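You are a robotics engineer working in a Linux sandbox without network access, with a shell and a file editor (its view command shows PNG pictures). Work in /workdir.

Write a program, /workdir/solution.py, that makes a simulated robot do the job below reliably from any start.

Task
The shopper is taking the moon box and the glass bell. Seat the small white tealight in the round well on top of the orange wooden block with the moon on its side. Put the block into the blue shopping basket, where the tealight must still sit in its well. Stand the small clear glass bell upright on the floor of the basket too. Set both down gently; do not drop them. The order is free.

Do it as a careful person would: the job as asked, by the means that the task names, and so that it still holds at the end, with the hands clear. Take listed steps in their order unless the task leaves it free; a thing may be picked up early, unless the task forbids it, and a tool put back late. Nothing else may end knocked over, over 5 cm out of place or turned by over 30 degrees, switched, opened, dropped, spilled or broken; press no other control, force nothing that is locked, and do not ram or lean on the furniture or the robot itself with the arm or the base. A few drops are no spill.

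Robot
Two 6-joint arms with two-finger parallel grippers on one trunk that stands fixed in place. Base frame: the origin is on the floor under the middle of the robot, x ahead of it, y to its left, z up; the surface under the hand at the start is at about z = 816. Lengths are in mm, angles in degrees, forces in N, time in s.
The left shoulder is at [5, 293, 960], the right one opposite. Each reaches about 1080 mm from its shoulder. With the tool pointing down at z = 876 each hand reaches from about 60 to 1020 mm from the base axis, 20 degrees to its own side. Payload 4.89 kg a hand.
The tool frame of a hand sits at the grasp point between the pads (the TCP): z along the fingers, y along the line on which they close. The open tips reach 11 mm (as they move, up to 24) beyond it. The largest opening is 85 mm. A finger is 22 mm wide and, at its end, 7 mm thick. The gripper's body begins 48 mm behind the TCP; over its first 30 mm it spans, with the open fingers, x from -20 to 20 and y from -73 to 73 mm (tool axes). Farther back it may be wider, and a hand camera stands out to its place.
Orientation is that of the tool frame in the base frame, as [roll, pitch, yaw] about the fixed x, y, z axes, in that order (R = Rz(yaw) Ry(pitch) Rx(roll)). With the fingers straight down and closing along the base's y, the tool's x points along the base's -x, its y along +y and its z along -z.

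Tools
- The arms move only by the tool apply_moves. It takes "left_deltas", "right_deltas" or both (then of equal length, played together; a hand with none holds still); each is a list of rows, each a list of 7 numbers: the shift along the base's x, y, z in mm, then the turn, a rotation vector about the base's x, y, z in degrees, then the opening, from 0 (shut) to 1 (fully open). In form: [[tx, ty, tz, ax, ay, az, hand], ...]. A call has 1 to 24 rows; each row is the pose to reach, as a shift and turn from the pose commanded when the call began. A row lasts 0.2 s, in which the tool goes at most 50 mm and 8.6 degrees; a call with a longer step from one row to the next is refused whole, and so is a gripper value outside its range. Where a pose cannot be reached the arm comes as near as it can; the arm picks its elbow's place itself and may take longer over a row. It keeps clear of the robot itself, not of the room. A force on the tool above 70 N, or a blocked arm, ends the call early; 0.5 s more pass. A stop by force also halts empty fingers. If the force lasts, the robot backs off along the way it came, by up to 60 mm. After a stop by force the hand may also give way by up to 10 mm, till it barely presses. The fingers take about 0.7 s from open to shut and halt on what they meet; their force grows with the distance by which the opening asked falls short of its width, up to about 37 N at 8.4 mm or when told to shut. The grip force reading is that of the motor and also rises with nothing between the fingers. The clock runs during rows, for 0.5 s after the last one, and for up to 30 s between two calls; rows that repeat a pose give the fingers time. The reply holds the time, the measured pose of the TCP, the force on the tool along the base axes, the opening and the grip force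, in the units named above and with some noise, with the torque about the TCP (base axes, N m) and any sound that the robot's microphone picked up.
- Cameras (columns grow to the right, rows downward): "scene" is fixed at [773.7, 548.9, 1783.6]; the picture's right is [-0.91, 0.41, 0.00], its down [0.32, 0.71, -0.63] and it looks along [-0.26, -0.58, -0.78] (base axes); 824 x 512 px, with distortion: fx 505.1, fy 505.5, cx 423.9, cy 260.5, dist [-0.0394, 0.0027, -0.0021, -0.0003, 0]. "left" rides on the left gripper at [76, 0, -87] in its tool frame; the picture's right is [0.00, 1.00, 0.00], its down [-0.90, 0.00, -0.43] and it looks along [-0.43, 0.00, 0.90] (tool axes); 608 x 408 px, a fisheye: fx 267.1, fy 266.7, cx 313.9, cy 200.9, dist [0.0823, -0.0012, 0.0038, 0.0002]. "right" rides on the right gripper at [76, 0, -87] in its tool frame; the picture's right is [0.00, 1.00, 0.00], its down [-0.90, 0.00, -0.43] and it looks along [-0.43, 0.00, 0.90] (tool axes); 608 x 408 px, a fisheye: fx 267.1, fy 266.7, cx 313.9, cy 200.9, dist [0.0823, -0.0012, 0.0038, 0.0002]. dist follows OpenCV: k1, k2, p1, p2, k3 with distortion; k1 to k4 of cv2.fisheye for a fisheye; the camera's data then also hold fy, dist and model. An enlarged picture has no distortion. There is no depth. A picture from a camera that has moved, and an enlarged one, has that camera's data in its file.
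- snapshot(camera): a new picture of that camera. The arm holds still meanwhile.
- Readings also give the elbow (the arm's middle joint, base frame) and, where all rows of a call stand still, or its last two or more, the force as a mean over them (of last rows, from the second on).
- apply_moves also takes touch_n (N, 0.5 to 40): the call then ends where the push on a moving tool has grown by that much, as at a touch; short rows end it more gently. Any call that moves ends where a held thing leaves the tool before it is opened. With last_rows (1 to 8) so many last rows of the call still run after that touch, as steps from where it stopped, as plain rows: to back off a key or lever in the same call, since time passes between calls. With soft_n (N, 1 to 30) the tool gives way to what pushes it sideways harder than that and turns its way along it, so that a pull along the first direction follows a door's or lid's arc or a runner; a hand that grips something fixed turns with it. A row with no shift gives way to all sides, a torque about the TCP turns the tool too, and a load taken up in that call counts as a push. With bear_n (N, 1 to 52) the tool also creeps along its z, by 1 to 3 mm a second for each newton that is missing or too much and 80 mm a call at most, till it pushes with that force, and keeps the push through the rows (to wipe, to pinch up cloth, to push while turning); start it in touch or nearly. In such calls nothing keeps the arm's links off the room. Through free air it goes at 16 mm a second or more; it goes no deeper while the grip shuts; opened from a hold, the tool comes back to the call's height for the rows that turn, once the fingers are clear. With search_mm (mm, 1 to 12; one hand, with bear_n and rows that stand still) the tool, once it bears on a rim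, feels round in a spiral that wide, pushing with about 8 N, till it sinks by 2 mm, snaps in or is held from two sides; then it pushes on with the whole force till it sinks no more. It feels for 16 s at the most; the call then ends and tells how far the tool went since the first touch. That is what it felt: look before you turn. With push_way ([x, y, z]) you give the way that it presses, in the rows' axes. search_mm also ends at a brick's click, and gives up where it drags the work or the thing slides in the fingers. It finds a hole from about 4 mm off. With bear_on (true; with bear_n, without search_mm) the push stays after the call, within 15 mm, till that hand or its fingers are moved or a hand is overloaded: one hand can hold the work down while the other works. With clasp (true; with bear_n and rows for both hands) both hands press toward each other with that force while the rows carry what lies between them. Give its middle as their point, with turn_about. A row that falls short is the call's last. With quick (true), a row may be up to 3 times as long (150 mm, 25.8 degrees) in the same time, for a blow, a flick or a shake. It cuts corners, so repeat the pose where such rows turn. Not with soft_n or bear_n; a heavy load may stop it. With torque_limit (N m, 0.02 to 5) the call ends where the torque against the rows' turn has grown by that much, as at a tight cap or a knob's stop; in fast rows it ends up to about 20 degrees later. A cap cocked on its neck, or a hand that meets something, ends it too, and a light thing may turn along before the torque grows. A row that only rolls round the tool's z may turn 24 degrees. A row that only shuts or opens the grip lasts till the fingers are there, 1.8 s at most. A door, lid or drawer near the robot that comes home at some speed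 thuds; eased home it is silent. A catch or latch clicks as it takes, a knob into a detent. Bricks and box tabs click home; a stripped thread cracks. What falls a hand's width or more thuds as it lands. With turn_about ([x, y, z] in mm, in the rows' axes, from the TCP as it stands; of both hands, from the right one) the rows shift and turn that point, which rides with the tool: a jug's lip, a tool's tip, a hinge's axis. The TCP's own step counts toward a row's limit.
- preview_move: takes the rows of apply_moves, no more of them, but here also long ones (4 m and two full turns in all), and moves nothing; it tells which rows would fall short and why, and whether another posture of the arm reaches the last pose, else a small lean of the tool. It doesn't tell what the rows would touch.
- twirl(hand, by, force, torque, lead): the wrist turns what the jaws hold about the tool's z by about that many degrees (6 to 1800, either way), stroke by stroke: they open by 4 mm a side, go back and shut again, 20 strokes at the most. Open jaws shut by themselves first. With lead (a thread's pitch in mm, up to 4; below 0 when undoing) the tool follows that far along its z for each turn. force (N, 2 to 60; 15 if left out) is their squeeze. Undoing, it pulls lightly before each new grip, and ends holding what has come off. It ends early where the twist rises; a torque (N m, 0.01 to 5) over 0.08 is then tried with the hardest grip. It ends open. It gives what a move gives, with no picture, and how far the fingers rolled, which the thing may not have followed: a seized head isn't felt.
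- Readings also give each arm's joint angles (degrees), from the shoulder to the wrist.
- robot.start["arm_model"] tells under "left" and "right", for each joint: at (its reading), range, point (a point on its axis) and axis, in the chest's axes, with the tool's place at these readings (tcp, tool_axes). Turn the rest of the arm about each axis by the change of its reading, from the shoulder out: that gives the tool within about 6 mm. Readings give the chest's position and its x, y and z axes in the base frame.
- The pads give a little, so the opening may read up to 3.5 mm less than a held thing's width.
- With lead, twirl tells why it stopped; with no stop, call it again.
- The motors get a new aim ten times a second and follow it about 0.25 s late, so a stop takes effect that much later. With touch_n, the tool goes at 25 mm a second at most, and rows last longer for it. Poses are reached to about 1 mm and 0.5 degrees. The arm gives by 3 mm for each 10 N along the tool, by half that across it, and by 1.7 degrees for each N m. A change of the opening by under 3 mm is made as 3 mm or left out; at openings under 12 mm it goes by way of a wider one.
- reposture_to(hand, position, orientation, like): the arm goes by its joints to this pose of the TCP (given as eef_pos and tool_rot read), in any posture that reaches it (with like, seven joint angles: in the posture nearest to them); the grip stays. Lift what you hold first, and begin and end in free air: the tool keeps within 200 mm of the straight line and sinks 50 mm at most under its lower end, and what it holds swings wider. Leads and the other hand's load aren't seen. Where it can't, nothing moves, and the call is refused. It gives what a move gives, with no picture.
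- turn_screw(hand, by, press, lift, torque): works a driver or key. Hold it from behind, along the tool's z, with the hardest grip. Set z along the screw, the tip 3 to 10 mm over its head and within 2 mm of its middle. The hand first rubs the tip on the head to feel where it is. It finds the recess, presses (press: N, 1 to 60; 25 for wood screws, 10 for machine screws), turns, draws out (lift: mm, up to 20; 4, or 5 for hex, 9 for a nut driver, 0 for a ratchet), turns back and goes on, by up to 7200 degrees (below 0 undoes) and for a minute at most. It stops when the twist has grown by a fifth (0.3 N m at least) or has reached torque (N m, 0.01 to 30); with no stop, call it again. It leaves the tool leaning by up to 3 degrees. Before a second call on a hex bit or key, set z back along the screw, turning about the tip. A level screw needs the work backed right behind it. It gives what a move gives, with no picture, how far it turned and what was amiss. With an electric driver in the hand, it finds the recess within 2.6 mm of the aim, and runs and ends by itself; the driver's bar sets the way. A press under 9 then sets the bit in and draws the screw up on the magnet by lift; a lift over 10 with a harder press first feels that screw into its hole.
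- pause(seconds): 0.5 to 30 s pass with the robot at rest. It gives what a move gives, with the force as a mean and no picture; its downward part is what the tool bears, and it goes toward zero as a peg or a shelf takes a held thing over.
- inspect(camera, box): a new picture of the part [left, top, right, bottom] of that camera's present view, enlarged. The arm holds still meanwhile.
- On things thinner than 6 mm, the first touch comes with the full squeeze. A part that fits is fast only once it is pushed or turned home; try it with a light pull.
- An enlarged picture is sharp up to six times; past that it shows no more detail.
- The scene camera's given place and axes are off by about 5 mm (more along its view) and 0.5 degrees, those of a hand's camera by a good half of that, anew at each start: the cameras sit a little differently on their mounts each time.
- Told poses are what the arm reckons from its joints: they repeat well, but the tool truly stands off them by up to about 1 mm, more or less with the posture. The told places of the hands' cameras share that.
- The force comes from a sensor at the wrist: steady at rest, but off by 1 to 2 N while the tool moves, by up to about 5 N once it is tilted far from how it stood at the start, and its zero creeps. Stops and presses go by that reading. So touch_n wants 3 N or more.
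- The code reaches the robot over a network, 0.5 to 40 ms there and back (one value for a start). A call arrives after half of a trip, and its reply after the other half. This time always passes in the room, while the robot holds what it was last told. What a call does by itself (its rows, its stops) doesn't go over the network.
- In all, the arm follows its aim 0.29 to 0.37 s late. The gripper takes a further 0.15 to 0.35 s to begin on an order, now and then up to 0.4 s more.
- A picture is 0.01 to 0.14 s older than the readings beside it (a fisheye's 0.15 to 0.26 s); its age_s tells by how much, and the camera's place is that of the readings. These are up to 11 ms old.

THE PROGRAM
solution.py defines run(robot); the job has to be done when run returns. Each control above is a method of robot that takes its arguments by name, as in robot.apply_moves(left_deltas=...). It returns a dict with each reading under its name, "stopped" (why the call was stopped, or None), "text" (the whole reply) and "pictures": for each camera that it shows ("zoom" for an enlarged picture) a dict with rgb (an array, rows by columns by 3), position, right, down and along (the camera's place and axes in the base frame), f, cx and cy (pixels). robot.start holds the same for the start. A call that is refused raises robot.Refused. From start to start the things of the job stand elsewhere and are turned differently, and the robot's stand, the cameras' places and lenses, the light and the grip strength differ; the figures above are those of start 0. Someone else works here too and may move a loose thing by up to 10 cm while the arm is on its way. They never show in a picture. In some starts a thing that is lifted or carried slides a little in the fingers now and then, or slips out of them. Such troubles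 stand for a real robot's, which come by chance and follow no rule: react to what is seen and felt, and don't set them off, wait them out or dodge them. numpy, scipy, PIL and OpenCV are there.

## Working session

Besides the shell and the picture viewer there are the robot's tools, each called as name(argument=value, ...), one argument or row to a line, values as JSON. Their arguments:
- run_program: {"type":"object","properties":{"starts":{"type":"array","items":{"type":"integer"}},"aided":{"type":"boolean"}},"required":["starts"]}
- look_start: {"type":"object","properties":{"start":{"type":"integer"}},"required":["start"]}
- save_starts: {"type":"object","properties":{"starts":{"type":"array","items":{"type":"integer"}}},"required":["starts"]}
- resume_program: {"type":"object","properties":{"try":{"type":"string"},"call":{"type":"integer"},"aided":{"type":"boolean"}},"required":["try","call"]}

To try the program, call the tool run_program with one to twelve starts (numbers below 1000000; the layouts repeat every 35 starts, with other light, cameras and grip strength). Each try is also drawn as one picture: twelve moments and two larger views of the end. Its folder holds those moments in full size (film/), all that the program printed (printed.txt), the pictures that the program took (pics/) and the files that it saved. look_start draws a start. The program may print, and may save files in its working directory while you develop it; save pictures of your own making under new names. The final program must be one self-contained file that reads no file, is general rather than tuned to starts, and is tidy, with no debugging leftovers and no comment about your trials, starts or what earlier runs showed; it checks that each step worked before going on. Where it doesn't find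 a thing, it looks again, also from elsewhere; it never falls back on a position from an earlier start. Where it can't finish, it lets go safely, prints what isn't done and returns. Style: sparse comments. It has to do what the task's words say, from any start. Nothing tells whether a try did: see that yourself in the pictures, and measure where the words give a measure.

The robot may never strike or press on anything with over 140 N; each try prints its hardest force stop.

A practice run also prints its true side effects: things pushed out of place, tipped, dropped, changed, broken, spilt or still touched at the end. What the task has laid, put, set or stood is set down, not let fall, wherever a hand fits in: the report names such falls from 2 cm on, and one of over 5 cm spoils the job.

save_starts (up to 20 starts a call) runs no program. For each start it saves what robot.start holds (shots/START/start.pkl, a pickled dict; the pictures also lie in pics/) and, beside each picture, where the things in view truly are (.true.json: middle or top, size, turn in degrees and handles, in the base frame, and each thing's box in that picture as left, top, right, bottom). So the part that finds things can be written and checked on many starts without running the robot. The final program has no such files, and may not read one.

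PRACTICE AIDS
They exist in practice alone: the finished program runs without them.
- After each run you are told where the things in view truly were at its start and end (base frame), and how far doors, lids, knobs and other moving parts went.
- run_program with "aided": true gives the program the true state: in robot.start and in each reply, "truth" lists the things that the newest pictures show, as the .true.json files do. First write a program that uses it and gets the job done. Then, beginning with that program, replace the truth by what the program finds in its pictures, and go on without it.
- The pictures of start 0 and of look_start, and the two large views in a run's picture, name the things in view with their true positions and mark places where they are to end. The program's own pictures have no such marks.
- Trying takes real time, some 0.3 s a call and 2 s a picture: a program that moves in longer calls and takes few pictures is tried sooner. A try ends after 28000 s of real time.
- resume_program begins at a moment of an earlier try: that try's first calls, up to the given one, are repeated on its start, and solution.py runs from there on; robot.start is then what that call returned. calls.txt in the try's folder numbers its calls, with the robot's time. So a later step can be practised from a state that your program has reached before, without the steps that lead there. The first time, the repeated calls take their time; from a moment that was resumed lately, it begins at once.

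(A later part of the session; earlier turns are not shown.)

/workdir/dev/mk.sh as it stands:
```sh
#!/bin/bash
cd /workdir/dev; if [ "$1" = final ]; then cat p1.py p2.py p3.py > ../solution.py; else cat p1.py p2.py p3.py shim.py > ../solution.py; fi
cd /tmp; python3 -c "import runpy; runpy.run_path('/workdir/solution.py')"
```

```bash
cd /workdir/runs; grep "truth tealight" 020_start26/out.txt | tail -1 | cut -c1-70; for s in 24 17; do echo == $s; grep -B9 "did not close" 020_start$s/out.txt | grep -v "best_pose\|look " | cut -c1-130; done
```

```text
 266.7   truth tealight [833.0, -363.0, 876.0] -12.0 tilt 0 [330.1, 44
== 24
  91.2 still_there left tealight 0.28 -> Fit[701.8, 211.7, 0.0, 816.0] 1.00/1.00 
  96.5 feel left Pose[692.6, 212.2, 823.9] -7 -28 3.00 -> True Pose[692.6, 212.0, 838.6] -7 -28
  97.4 still_there left tealight 0.28 -> Fit[702.8, 211.3, 0.0, 816.0] 0.81/1.00 
  97.4 STOP stopped in row 1 (left hand): the held thing left the tool; the commanded pose is now the measured one
  97.4   truth tealight [720.0, 210.0, 824.0] -160.0 tilt 0 [692.5, 212.5, 854.4] [329.8, -449.8, 1280.0]
  99.4 set_gap left 0 -> None 0.0
  99.4   truth tealight [720.0, 209.0, 824.0] -159.0 tilt 0 [692.4, 212.6, 854.3] [329.9, -449.8, 1279.9]
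 101.5 set_gap left 54.00 -> None 54.0
 101.5 PRINT Trouble: the fingers did not close on the tealight.
--
 122.8 still_there left tealight 0.28 -> Fit[718.3, 209.5, 0.0, 816.0] 1.00/1.00 
 128.2 feel left Pose[709.0, 210.2, 823.9] -7 -28 3.00 -> True Pose[708.6, 209.8, 838.8] -7 -28
 129.1 still_there left tealight 0.28 -> Fit[720.9, 208.9, 0.0, 816.0] 0.84/1.00 
 129.1 STOP stopped in row 2 (left hand): the held thing left the tool; the commanded pose is now the measured one
 129.1   truth tealight [726.0, 205.0, 824.0] -160.0 tilt 0 [709.3, 210.8, 858.2] [329.9, -449.8, 1279.9]
 130.8 set_gap left 0 -> None 0.0
 132.7 set_gap left 54.00 -> None 53.6
 132.7 PRINT Trouble: the fingers did not close on the tealight.
== 17
  92.1 still_there left tealight 0.28 -> Fit[673.4, 284.1, 0.0, 816.0] 1.00/1.00 
  96.5 feel left Pose[673.3, 296.0, 822.3] -90 -36 3.00 -> True Pose[673.8, 295.7, 838.9] -90 -36
  98.3 still_there left tealight 0.28 -> Fit[673.0, 283.1, 0.0, 816.0] 1.00/1.00 
  98.3 STOP stopped in row 2 (left hand): the held thing left the tool; the commanded pose is now the measured one
  98.3   truth tealight [672.0, 267.0, 824.0] 54.0 tilt 0 [673.2, 296.6, 854.4] [329.7, -449.4, 1279.8]
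  99.8 set_gap left 0 -> None 0.0
 101.5 set_gap left 54.00 -> None 54.4
 101.5 PRINT Trouble: the fingers did not close on the tealight.
```

```bash
cd /workdir; dev/mk.sh final; awk 'length>120' solution.py | wc -l; grep -c "_Spy\|_prelude\|truth" solution.py; cp solution.py dev/final_2.py; md5sum solution.py
```

```text
0
0
cf27a333efad7679e13784909ae7b820  solution.py
```

run_program(
  starts=[187713,367115,515699,200424,655098,170089,689747,388781,677557,970985,817149,242283],
)

```text
start 187713: the program ran to its end; ended at 206 s after 104 calls; force stops 0; side effects: none; picture: runs/021_start187713/film.png
truly, at the start (base frame, mm): tealight middle [718.0, 200.0, 824.0], turned 121.0 degrees; moon box candle well top [646.0, 9.0, 864.0], turned -140.0 degrees; moon box middle [646.0, 9.0, 855.0], turned -135.0 degrees; shopping basket middle [741.0, -362.0, 931.0], turned 140.0 degrees; glass bell middle [492.0, -194.0, 852.0], turned -23.0 degrees; basket top [741.0, -362.0, 820.0], turned 140.0 degrees; shopping basket right handle middle [617.0, -258.0, 1050.0], turned to 90.0 degrees (shut 90.0, open -12.0)
truly, at the end (base frame, mm): tealight middle [788.0, -422.0, 876.0], turned 111.0 degrees; moon box candle well top [788.0, -423.0, 868.0], turned -136.0 degrees; moon box middle [788.0, -423.0, 859.0], turned -131.0 degrees; shopping basket middle [741.0, -362.0, 931.0], turned 140.0 degrees; glass bell middle [674.0, -325.0, 856.0], turned -44.0 degrees; shopping basket right handle middle [617.0, -258.0, 1050.0], turned to 90.0 degrees (shut 90.0, open -12.0)
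truly, parts that move: shopping basket right handle turns from 90 (shut) to -12 (open) degrees: 90 at the start, 90 to 90 on the way, 90 at the end; shopping basket left handle turns from 90 (shut) to -12 (open) degrees: 90 at the start, 90 to 90 on the way, 90 at the end; cash box catch turns from 0 (shut) to 90 (open) degrees: 0 at the start, 0 to 0 on the way, 0 at the end; cash box lid turns from 0 (shut) to 100 (open) degrees: -0 at the start, -0 to -0 on the way, -0 at the end; ink pad lid turns from 0 (shut) to 180 (open) degrees: 180 at the start, 180 to 180 on the way, 180 at the end; cloth drawer slides from 0 (shut) to 340 (open) mm: 0 at the start, 0 to 0 on the way, 0 at the end; spray bottle trigger turns from 0 (shut) to 20 (open) degrees: -0 at the start, -0 to -0 on the way, -0 at the end
Done.

start 367115: the program ran to its end; ended at 261 s after 131 calls; force stops 0; side effects: none; picture: runs/021_start367115/film.png
truly, at the start (base frame, mm): tealight middle [560.0, 151.0, 824.0], turned -87.0 degrees; moon box candle well top [783.0, 179.0, 864.0], turned -138.0 degrees; moon box middle [783.0, 179.0, 855.0], turned -133.0 degrees; shopping basket middle [655.0, -321.0, 931.0], turned 121.0 degrees; glass bell middle [487.0, 70.0, 852.0], turned -42.0 degrees; basket top [655.0, -321.0, 820.0], turned 121.0 degrees; shopping basket right handle middle [571.0, -183.0, 1050.0], turned to 90.0 degrees (shut 90.0, open -12.0)
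truly, at the end (base frame, mm): tealight middle [682.0, -395.0, 876.0], turned -147.0 degrees; moon box candle well top [682.0, -395.0, 868.0], turned -154.0 degrees; moon box middle [682.0, -395.0, 859.0], turned -149.0 degrees; shopping basket middle [655.0, -321.0, 931.0], turned 121.0 degrees; glass bell middle [619.0, -259.0, 856.0], turned -46.0 degrees; basket top [655.0, -321.0, 820.0], turned 121.0 degrees; shopping basket right handle middle [571.0, -183.0, 1050.0], turned to 90.0 degrees (shut 90.0, open -12.0)
truly, parts that move: shopping basket right handle turns from 90 (shut) to -12 (open) degrees: 90 at the start, 90 to 90 on the way, 90 at the end; shopping basket left handle turns from 90 (shut) to -12 (open) degrees: 90 at the start, 90 to 90 on the way, 90 at the end; cash box catch turns from 0 (shut) to 90 (open) degrees: 0 at the start, 0 to 0 on the way, 0 at the end; cash box lid turns from 0 (shut) to 100 (open) degrees: -0 at the start, -0 to -0 on the way, -0 at the end; cloth drawer slides from 0 (shut) to 340 (open) mm: 0 at the start, 0 to 0 on the way, 0 at the end; ink pad lid turns from 0 (shut) to 180 (open) degrees: 180 at the start, 180 to 180 on the way, 180 at the end; spray bottle trigger turns from 0 (shut) to 20 (open) degrees: -0 at the start, -0 to -0 on the way, -0 at the end
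Done.

start 515699: the program ran to its end; ended at 218 s after 106 calls; force stops 0; side effects: none; picture: runs/021_start515699/film.png
truly, at the start (base frame, mm): tealight middle [798.0, 476.0, 824.0], turned 124.0 degrees; moon box candle well top [620.0, 186.0, 864.0], turned 39.0 degrees; moon box middle [620.0, 186.0, 855.0], turned 44.0 degrees; shopping basket middle [723.0, -228.0, 931.0], turned -45.0 degrees; glass bell middle [578.0, 275.0, 852.0], turned -129.0 degrees; basket top [723.0, -228.0, 820.0], turned -45.0 degrees; shopping basket left handle middle [609.0, -112.0, 1050.0], turned to 90.0 degrees (shut 90.0, open -12.0)
truly, at the end (base frame, mm): tealight middle [766.0, -291.0, 876.0], turned 99.0 degrees; moon box candle well top [766.0, -292.0, 868.0], turned 40.0 degrees; moon box middle [766.0, -292.0, 859.0], turned 45.0 degrees; shopping basket middle [723.0, -228.0, 931.0], turned -45.0 degrees; glass bell middle [661.0, -187.0, 856.0], turned 173.0 degrees; basket top [723.0, -228.0, 820.0], turned -45.0 degrees
truly, parts that move: shopping basket left handle turns from 90 (shut) to -12 (open) degrees: 90 at the start, 90 to 90 on the way, 90 at the end; shopping basket right handle turns from 90 (shut) to -12 (open) degrees: 90 at the start, 90 to 90 on the way, 90 at the end; cash box catch turns from 0 (shut) to 90 (open) degrees: 0 at the start, 0 to 0 on the way, 0 at the end; cash box lid turns from 0 (shut) to 100 (open) degrees: -0 at the start, -0 to -0 on the way, -0 at the end; cloth drawer slides from 0 (shut) to 340 (open) mm: 0 at the start, 0 to 0 on the way, 0 at the end; ink pad lid turns from 0 (shut) to 180 (open) degrees: 180 at the start, 180 to 180 on the way, 180 at the end; spray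 bottle trigger turns from 0 (shut) to 20 (open) degrees: -0 at the start, -0 to -0 on the way, -0 at the end
Done.

start 200424: the program ran to its end; ended at 308 s after 154 calls; force stops 0; side effects: none; picture: runs/021_start200424/film.png
truly, at the start (base frame, mm): tealight middle [952.0, 299.0, 824.0], turned -167.0 degrees; moon box candle well top [839.0, 196.0, 864.0], turned 144.0 degrees; moon box middle [839.0, 196.0, 855.0], turned 149.0 degrees; shopping basket middle [760.0, -397.0, 931.0], turned 46.0 degrees; glass bell middle [666.0, 99.0, 852.0], turned 58.0 degrees
truly, at the end (base frame, mm): tealight middle [814.0, -348.0, 876.0], turned -133.0 degrees; moon box candle well top [814.0, -347.0, 868.0], turned -140.0 degrees; moon box middle [814.0, -347.0, 859.0], turned -135.0 degrees; shopping basket middle [760.0, -397.0, 931.0], turned 46.0 degrees; glass bell middle [710.0, -453.0, 856.0], turned 55.0 degrees; basket top [760.0, -397.0, 820.0], turned 46.0 degrees; shopping basket left handle middle [646.0, -512.0, 1050.0], turned to 90.0 degrees (shut 90.0, open -12.0)
truly, parts that move: shopping basket left handle turns from 90 (shut) to -12 (open) degrees: 90 at the start, 90 to 90 on the way, 90 at the end; shopping basket right handle turns from 90 (shut) to -12 (open) degrees: 90 at the start, 90 to 90 on the way, 90 at the end; cash box catch turns from 0 (shut) to 90 (open) degrees: 0 at the start, 0 to 0 on the way, 0 at the end; cash box lid turns from 0 (shut) to 100 (open) degrees: -0 at the start, -0 to -0 on the way, -0 at the end; cloth drawer slides from 0 (shut) to 340 (open) mm: 0 at the start, 0 to 0 on the way, 0 at the end; ink pad lid turns from 0 (shut) to 180 (open) degrees: 180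 at the start, 180 to 180 on the way, 180 at the end; kitchen scale tare button slides from 0 (shut) to 2 (open) mm: -0 at the start, -0 to -0 on the way, -0 at the end; spray bottle trigger turns from 0 (shut) to 20 (open) degrees: -0 at the start, -0 to -0 on the way, -0 at the end
Trouble: the tealight is no longer where it was.
Done.

start 655098: the program ran to its end; ended at 283 s after 144 calls; force stops 0; side effects: none; picture: runs/021_start655098/film.png
truly, at the start (base frame, mm): tealight middle [946.0, 305.0, 824.0], turned 153.0 degrees; moon box candle well top [841.0, 180.0, 864.0], turned 38.0 degrees; moon box middle [841.0, 180.0, 855.0], turned 43.0 degrees; shopping basket middle [631.0, -283.0, 931.0], turned -43.0 degrees; glass bell middle [451.0, 13.0, 852.0], turned 107.0 degrees; basket top [631.0, -283.0, 820.0], turned -43.0 degrees; shopping basket left handle middle [514.0, -171.0, 1050.0], turned to 90.0 degrees (shut 90.0, open -12.0)
truly, at the end (base frame, mm): tealight middle [678.0, -345.0, 876.0], turned 151.0 degrees; moon box candle well top [677.0, -346.0, 868.0], turned 42.0 degrees; moon box middle [677.0, -346.0, 859.0], turned 47.0 degrees; shopping basket middle [631.0, -283.0, 931.0], turned -43.0 degrees; glass bell middle [568.0, -245.0, 856.0], turned 57.0 degrees; basket top [631.0, -283.0, 820.0], turned -43.0 degrees; shopping basket left handle middle [514.0, -171.0, 1050.0], turned to 90.0 degrees (shut 90.0, open -12.0)
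truly, parts that move: shopping basket left handle turns from 90 (shut) to -12 (open) degrees: 90 at the start, 90 to 90 on the way, 90 at the end; shopping basket right handle turns from 90 (shut) to -12 (open) degrees: 90 at the start, 90 to 90 on the way, 90 at the end; cash box catch turns from 0 (shut) to 90 (open) degrees: 0 at the start, 0 to 0 on the way, 0 at the end; cash box lid turns from 0 (shut) to 100 (open) degrees: -0 at the start, -0 to -0 on the way, -0 at the end; cloth drawer slides from 0 (shut) to 340 (open) mm: 0 at the start, 0 to 0 on the way, 0 at the end; ink pad lid turns from 0 (shut) to 180 (open) degrees: 180 at the start, 180 to 180 on the way, 180 at the end; kitchen scale tare button slides from 0 (shut) to 2 (open) mm: -0 at the start, -0 to -0 on the way, -0 at the end; spray bottle trigger turns from 0 (shut) to 20 (open) degrees: -0 at the start, -0 to -0 on the way, -0 at the end
Trouble: the moon box is no longer where it was.
Done.

start 170089: the program ran to its end; ended at 213 s after 106 calls; force stops 0; side effects: none; picture: runs/021_start170089/film.png
truly, at the start (base frame, mm): tealight middle [634.0, 160.0, 824.0], turned -162.0 degrees; moon box candle well top [615.0, 38.0, 864.0], turned 14.0 degrees; moon box middle [615.0, 38.0, 855.0], turned 19.0 degrees; shopping basket middle [723.0, -369.0, 931.0], turned -45.0 degrees; glass bell middle [429.0, -262.0, 852.0], turned 30.0 degrees; basket top [723.0, -369.0, 820.0], turned -45.0 degrees; shopping basket left handle middle [609.0, -254.0, 1050.0], turned to 90.0 degrees (shut 90.0, open -12.0)
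truly, at the end (base frame, mm): tealight middle [769.0, -430.0, 876.0], turned -143.0 degrees; moon box candle well top [768.0, -431.0, 868.0], turned 40.0 degrees; moon box middle [768.0, -431.0, 859.0], turned 45.0 degrees; shopping basket middle [723.0, -369.0, 931.0], turned -45.0 degrees; shopping basket left handle middle [609.0, -254.0, 1050.0], turned to 90.0 degrees (shut 90.0, open -12.0)
truly, parts that move: shopping basket left handle turns from 90 (shut) to -12 (open) degrees: 90 at the start, 90 to 90 on the way, 90 at the end; shopping basket right handle turns from 90 (shut) to -12 (open) degrees: 90 at the start, 90 to 90 on the way, 90 at the end; cash box catch turns from 0 (shut) to 90 (open) degrees: 0 at the start, 0 to 0 on the way, 0 at the end; cash box lid turns from 0 (shut) to 100 (open) degrees: -0 at the start, -0 to -0 on the way, -0 at the end; cloth drawer slides from 0 (shut) to 340 (open) mm: 0 at the start, 0 to 0 on the way, 0 at the end; spray bottle trigger turns from 0 (shut) to 20 (open) degrees: -0 at the start, -0 to -0 on the way, -0 at the end
Done.

start 689747: the program ran to its end; ended at 209 s after 109 calls; force stops 0; side effects: none; picture: runs/021_start689747/film.png
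truly, at the start (base frame, mm): tealight middle [723.0, 170.0, 824.0], turned -90.0 degrees; moon box candle well top [665.0, 55.0, 864.0], turned -175.0 degrees; moon box middle [665.0, 55.0, 855.0], turned -170.0 degrees; shopping basket middle [643.0, -316.0, 931.0], turned -46.0 degrees; glass bell middle [440.0, -37.0, 852.0], turned -22.0 degrees; basket top [643.0, -316.0, 820.0], turned -46.0 degrees; shopping basket left handle middle [532.0, -198.0, 1050.0], turned to 90.0 degrees (shut 90.0, open -12.0); shopping basket right handle middle [755.0, -432.0, 1050.0], turned to 90.0 degrees (shut 90.0, open -12.0)
truly, at the end (base frame, mm): tealight middle [685.0, -384.0, 876.0], turned -53.0 degrees; moon box candle well top [686.0, -384.0, 868.0], turned -142.0 degrees; moon box middle [686.0, -384.0, 859.0], turned -137.0 degrees; shopping basket middle [643.0, -316.0, 931.0], turned -46.0 degrees; glass bell middle [583.0, -275.0, 856.0], turned -70.0 degrees; shopping basket left handle middle [532.0, -198.0, 1050.0], turned to 90.0 degrees (shut 90.0, open -12.0)
truly, parts that move: shopping basket left handle turns from 90 (shut) to -12 (open) degrees: 90 at the start, 90 to 90 on the way, 90 at the end; shopping basket right handle turns from 90 (shut) to -12 (open) degrees: 90 at the start, 90 to 90 on the way, 90 at the end; cash box catch turns from 0 (shut) to 90 (open) degrees: 0 at the start, 0 to 0 on the way, 0 at the end; cash box lid turns from 0 (shut) to 100 (open) degrees: -0 at the start, -0 to -0 on the way, -0 at the end; cloth drawer slides from 0 (shut) to 340 (open) mm: 0 at the start, 0 to 0 on the way, 0 at the end; ink pad lid turns from 0 (shut) to 180 (open) degrees: 180 at the start, 180 to 180 on the way, 180 at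 the end; spray bottle trigger turns from 0 (shut) to 20 (open) degrees: -0 at the start, -0 to -0 on the way, -0 at the end
Done.

start 388781: the program ran to its end; ended at 278 s after 137 calls; force stops 0; side effects: none; picture: runs/021_start388781/film.png
truly, at the start (base frame, mm): tealight middle [718.0, 50.0, 824.0], turned 143.0 degrees; moon box candle well top [570.0, 89.0, 864.0], turned -38.0 degrees; moon box middle [570.0, 89.0, 855.0], turned -33.0 degrees; shopping basket middle [643.0, -282.0, 931.0], turned -55.0 degrees; glass bell middle [410.0, -69.0, 852.0], turned 118.0 degrees; basket top [643.0, -282.0, 820.0], turned -55.0 degrees; shopping basket left handle middle [551.0, -149.0, 1050.0], turned to 90.0 degrees (shut 90.0, open -12.0); shopping basket right handle middle [736.0, -414.0, 1050.0], turned to 90.0 degrees (shut 90.0, open -12.0)
truly, at the end (base frame, mm): tealight middle [670.0, -356.0, 876.0], turned 91.0 degrees; moon box candle well top [671.0, -356.0, 868.0], turned -61.0 degrees; moon box middle [671.0, -356.0, 859.0], turned -56.0 degrees; shopping basket middle [643.0, -282.0, 931.0], turned -55.0 degrees; glass bell middle [600.0, -224.0, 856.0], turned 123.0 degrees; basket top [643.0, -282.0, 820.0], turned -55.0 degrees; shopping basket left handle middle [551.0, -149.0, 1050.0], turned to 90.0 degrees (shut 90.0, open -12.0)
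truly, parts that move: shopping basket left handle turns from 90 (shut) to -12 (open) degrees: 90 at the start, 90 to 90 on the way, 90 at the end; shopping basket right handle turns from 90 (shut) to -12 (open) degrees: 90 at the start, 90 to 90 on the way, 90 at the end; cash box catch turns from 0 (shut) to 90 (open) degrees: 0 at the start, 0 to 0 on the way, 0 at the end; cash box lid turns from 0 (shut) to 100 (open) degrees: -0 at the start, -0 to -0 on the way, -0 at the end; cloth drawer slides from 0 (shut) to 340 (open) mm: 0 at the start, 0 to 0 on the way, 0 at the end; ink pad lid turns from 0 (shut) to 180 (open) degrees: 180 at the start, 180 to 180 on the way, 180 at the end; spray bottle trigger turns from 0 (shut) to 20 (open) degrees: -0 at the start, -0 to -0 on the way, -0 at the end
Done.

start 677557: the program ran to its end; ended at 217 s after 106 calls; force stops 0; side effects: none; picture: runs/021_start677557/film.png
truly, at the start (base frame, mm): tealight middle [830.0, 224.0, 824.0], turned -38.0 degrees; moon box candle well top [734.0, 31.0, 864.0], turned 91.0 degrees; moon box middle [734.0, 31.0, 855.0], turned 96.0 degrees; shopping basket middle [680.0, -284.0, 931.0], turned 140.0 degrees; glass bell middle [422.0, -35.0, 852.0], turned -80.0 degrees; basket top [680.0, -284.0, 820.0], turned 140.0 degrees; shopping basket right handle middle [556.0, -180.0, 1050.0], turned to 90.0 degrees (shut 90.0, open -12.0)
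truly, at the end (base frame, mm): tealight middle [732.0, -344.0, 876.0], turned -98.0 degrees; moon box candle well top [731.0, -343.0, 868.0], turned 134.0 degrees; moon box middle [731.0, -343.0, 859.0], turned 139.0 degrees; shopping basket middle [680.0, -284.0, 931.0], turned 140.0 degrees; glass bell middle [616.0, -247.0, 856.0], turned -123.0 degrees; basket top [680.0, -284.0, 820.0], turned 140.0 degrees; shopping basket right handle middle [556.0, -180.0, 1050.0], turned to 90.0 degrees (shut 90.0, open -12.0)
truly, parts that move: shopping basket right handle turns from 90 (shut) to -12 (open) degrees: 90 at the start, 90 to 90 on the way, 90 at the end; shopping basket left handle turns from 90 (shut) to -12 (open) degrees: 90 at the start, 90 to 90 on the way, 90 at the end; cash box catch turns from 0 (shut) to 90 (open) degrees: 0 at the start, 0 to 0 on the way, 0 at the end; cash box lid turns from 0 (shut) to 100 (open) degrees: -0 at the start, -0 to -0 on the way, -0 at the end; cloth drawer slides from 0 (shut) to 340 (open) mm: 0 at the start, 0 to 0 on the way, 0 at the end; ink pad lid turns from 0 (shut) to 180 (open) degrees: 180 at the start, 180 to 180 on the way, 180 at the end; spray bottle trigger turns from 0 (shut) to 20 (open) degrees: -0 at the start, -0 to -0 on the way, -0 at the end
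Done.

start 970985: the program ran to its end; ended at 286 s after 145 calls; force stops 0; side effects: none; picture: runs/021_start970985/film.png
truly, at the start (base frame, mm): tealight middle [841.0, 213.0, 824.0], turned -177.0 degrees; moon box candle well top [694.0, 255.0, 864.0], turned 71.0 degrees; moon box middle [694.0, 255.0, 855.0], turned 76.0 degrees; shopping basket middle [738.0, -303.0, 931.0], turned 130.0 degrees; glass bell middle [473.0, 26.0, 852.0], turned 24.0 degrees; basket top [738.0, -303.0, 820.0], turned 130.0 degrees; shopping basket right handle middle [633.0, -180.0, 1050.0], turned to 90.0 degrees (shut 90.0, open -12.0)
truly, at the end (base frame, mm): tealight middle [774.0, -372.0, 876.0], turned 138.0 degrees; moon box candle well top [774.0, -370.0, 868.0], turned -55.0 degrees; moon box middle [774.0, -370.0, 859.0], turned -50.0 degrees; shopping basket middle [738.0, -303.0, 931.0], turned 130.0 degrees; glass bell middle [680.0, -257.0, 856.0], turned -32.0 degrees; basket top [738.0, -303.0, 820.0], turned 130.0 degrees
truly, parts that move: shopping basket right handle turns from 90 (shut) to -12 (open) degrees: 90 at the start, 90 to 90 on the way, 90 at the end; shopping basket left handle turns from 90 (shut) to -12 (open) degrees: 90 at the start, 90 to 90 on the way, 90 at the end; cash box catch turns from 0 (shut) to 90 (open) degrees: 0 at the start, 0 to 0 on the way, 0 at the end; cash box lid turns from 0 (shut) to 100 (open) degrees: -0 at the start, -0 to -0 on the way, -0 at the end; cloth drawer slides from 0 (shut) to 340 (open) mm: 0 at the start, 0 to 0 on the way, 0 at the end; ink pad lid turns from 0 (shut) to 180 (open) degrees: 180 at the start, 180 to 180 on the way, 180 at the end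; kitchen scale tare button slides from 0 (shut) to 2 (open) mm: -0 at the start, -0 to -0 on the way, -0 at the end; spray bottle trigger turns from 0 (shut) to 20 (open) degrees: -0 at the start, -0 to -0 on the way, -0 at the end
Trouble: the tealight is no longer where it was.
Done.

start 817149: the program ran to its end; ended at 312 s after 154 calls; force stops 0; side effects: none; picture: runs/021_start817149/film.png
truly, at the start (base frame, mm): tealight middle [771.0, 105.0, 824.0], turned -56.0 degrees; moon box candle well top [639.0, 175.0, 864.0], turned -86.0 degrees; moon box middle [639.0, 175.0, 855.0], turned -81.0 degrees; shopping basket middle [663.0, -319.0, 931.0], turned -57.0 degrees; glass bell middle [463.0, 87.0, 852.0], turned -145.0 degrees; basket top [663.0, -319.0, 820.0], turned -57.0 degrees; shopping basket left handle middle [576.0, -183.0, 1050.0], turned to 90.0 degrees (shut 90.0, open -12.0)
truly, at the end (base frame, mm): tealight middle [696.0, -396.0, 876.0], turned -42.0 degrees; moon box candle well top [697.0, -397.0, 868.0], turned -62.0 degrees; moon box middle [697.0, -397.0, 859.0], turned -57.0 degrees; shopping basket middle [663.0, -319.0, 931.0], turned -57.0 degrees; glass bell middle [613.0, -271.0, 856.0], turned -91.0 degrees; shopping basket left handle middle [576.0, -183.0, 1050.0], turned to 90.0 degrees (shut 90.0, open -12.0)
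truly, parts that move: shopping basket left handle turns from 90 (shut) to -12 (open) degrees: 90 at the start, 90 to 90 on the way, 90 at the end; shopping basket right handle turns from 90 (shut) to -12 (open) degrees: 90 at the start, 90 to 90 on the way, 90 at the end; cash box catch turns from 0 (shut) to 90 (open) degrees: 0 at the start, 0 to 0 on the way, 0 at the end; cash box lid turns from 0 (shut) to 100 (open) degrees: -0 at the start, -0 to -0 on the way, -0 at the end; cloth drawer slides from 0 (shut) to 340 (open) mm: 0 at the start, 0 to 0 on the way, 0 at the end; ink pad lid turns from 0 (shut) to 180 (open) degrees: 180 at the start, 180 to 180 on the way, 180 at the end; spray bottle trigger turns from 0 (shut) to 20 (open) degrees: -0 at the start, -0 to -0 on the way, -0 at the end; kitchen scale tare button slides from 0 (shut) to 2 (open) mm: -0 at the start, -0 to -0 on the way, -0 at the end
Trouble: the tealight is no longer where it was.
Done.

start 242283: the program ran to its end; ended at 214 s after 109 calls; force stops 0; side effects: none; picture: runs/021_start242283/film.png
truly, at the start (base frame, mm): tealight middle [761.0, 353.0, 824.0], turned 35.0 degrees; moon box candle well top [651.0, -90.0, 864.0], turned -21.0 degrees; moon box middle [651.0, -90.0, 855.0], turned -16.0 degrees; shopping basket middle [728.0, -361.0, 931.0], turned -133.0 degrees; glass bell middle [723.0, 46.0, 852.0], turned -29.0 degrees; basket top [728.0, -361.0, 820.0], turned -133.0 degrees; shopping basket right handle middle [618.0, -481.0, 1050.0], turned to 90.0 degrees (shut 90.0, open -12.0); shopping basket left handle middle [839.0, -243.0, 1050.0], turned to 90.0 degrees (shut 90.0, open -12.0)
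truly, at the end (base frame, mm): tealight middle [779.0, -311.0, 876.0], turned 131.0 degrees; moon box candle well top [779.0, -310.0, 868.0], turned 132.0 degrees; moon box middle [779.0, -310.0, 859.0], turned 137.0 degrees; shopping basket middle [728.0, -361.0, 931.0], turned -133.0 degrees; glass bell middle [679.0, -422.0, 856.0], turned -38.0 degrees; basket top [728.0, -361.0, 820.0], turned -133.0 degrees; shopping basket right handle middle [618.0, -481.0, 1050.0], turned to 90.0 degrees (shut 90.0, open -12.0)
truly, parts that move: shopping basket right handle turns from 90 (shut) to -12 (open) degrees: 90 at the start, 90 to 90 on the way, 90 at the end; shopping basket left handle turns from 90 (shut) to -12 (open) degrees: 90 at the start, 90 to 90 on the way, 90 at the end; cash box catch turns from 0 (shut) to 90 (open) degrees: 0 at the start, 0 to 0 on the way, 0 at the end; cash box lid turns from 0 (shut) to 100 (open) degrees: -0 at the start, -0 to -0 on the way, -0 at the end; spray bottle trigger turns from 0 (shut) to 20 (open) degrees: -0 at the start, -0 to -0 on the way, -0 at the end; ink pad lid turns from 0 (shut) to 180 (open) degrees: 180 at the start, 180 to 180 on the way, 180 at the end; cloth drawer slides from 0 (shut) to 340 (open) mm: 0 at the start, 0 to 0 on the way, 0 at the end
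Done.
```

```bash
cd /workdir/runs/021_start170089; ls pics/*right.png | tail -2; python3 - <<'E'
import glob,cv2,numpy as np
f=sorted(glob.glob('pics/*right.png'))[-2:]
cv2.imwrite('/tmp/end.png',np.hstack([cv2.imread(x) for x in f]))
E
cd /workdir; cmp solution.py runs/021_start170089/solution.py && echo same
```

```text
pics/126_right.png
pics/128_right.png
same
```

View /tmp/end.png

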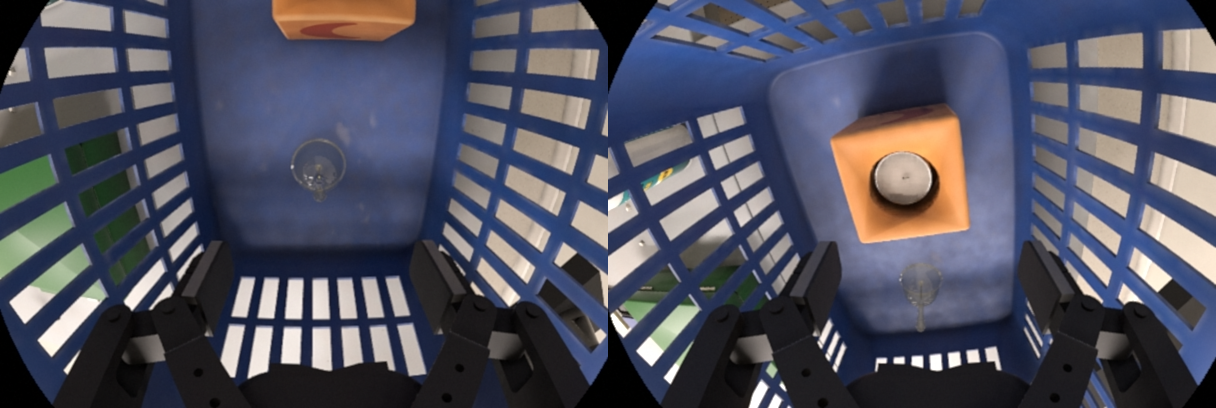

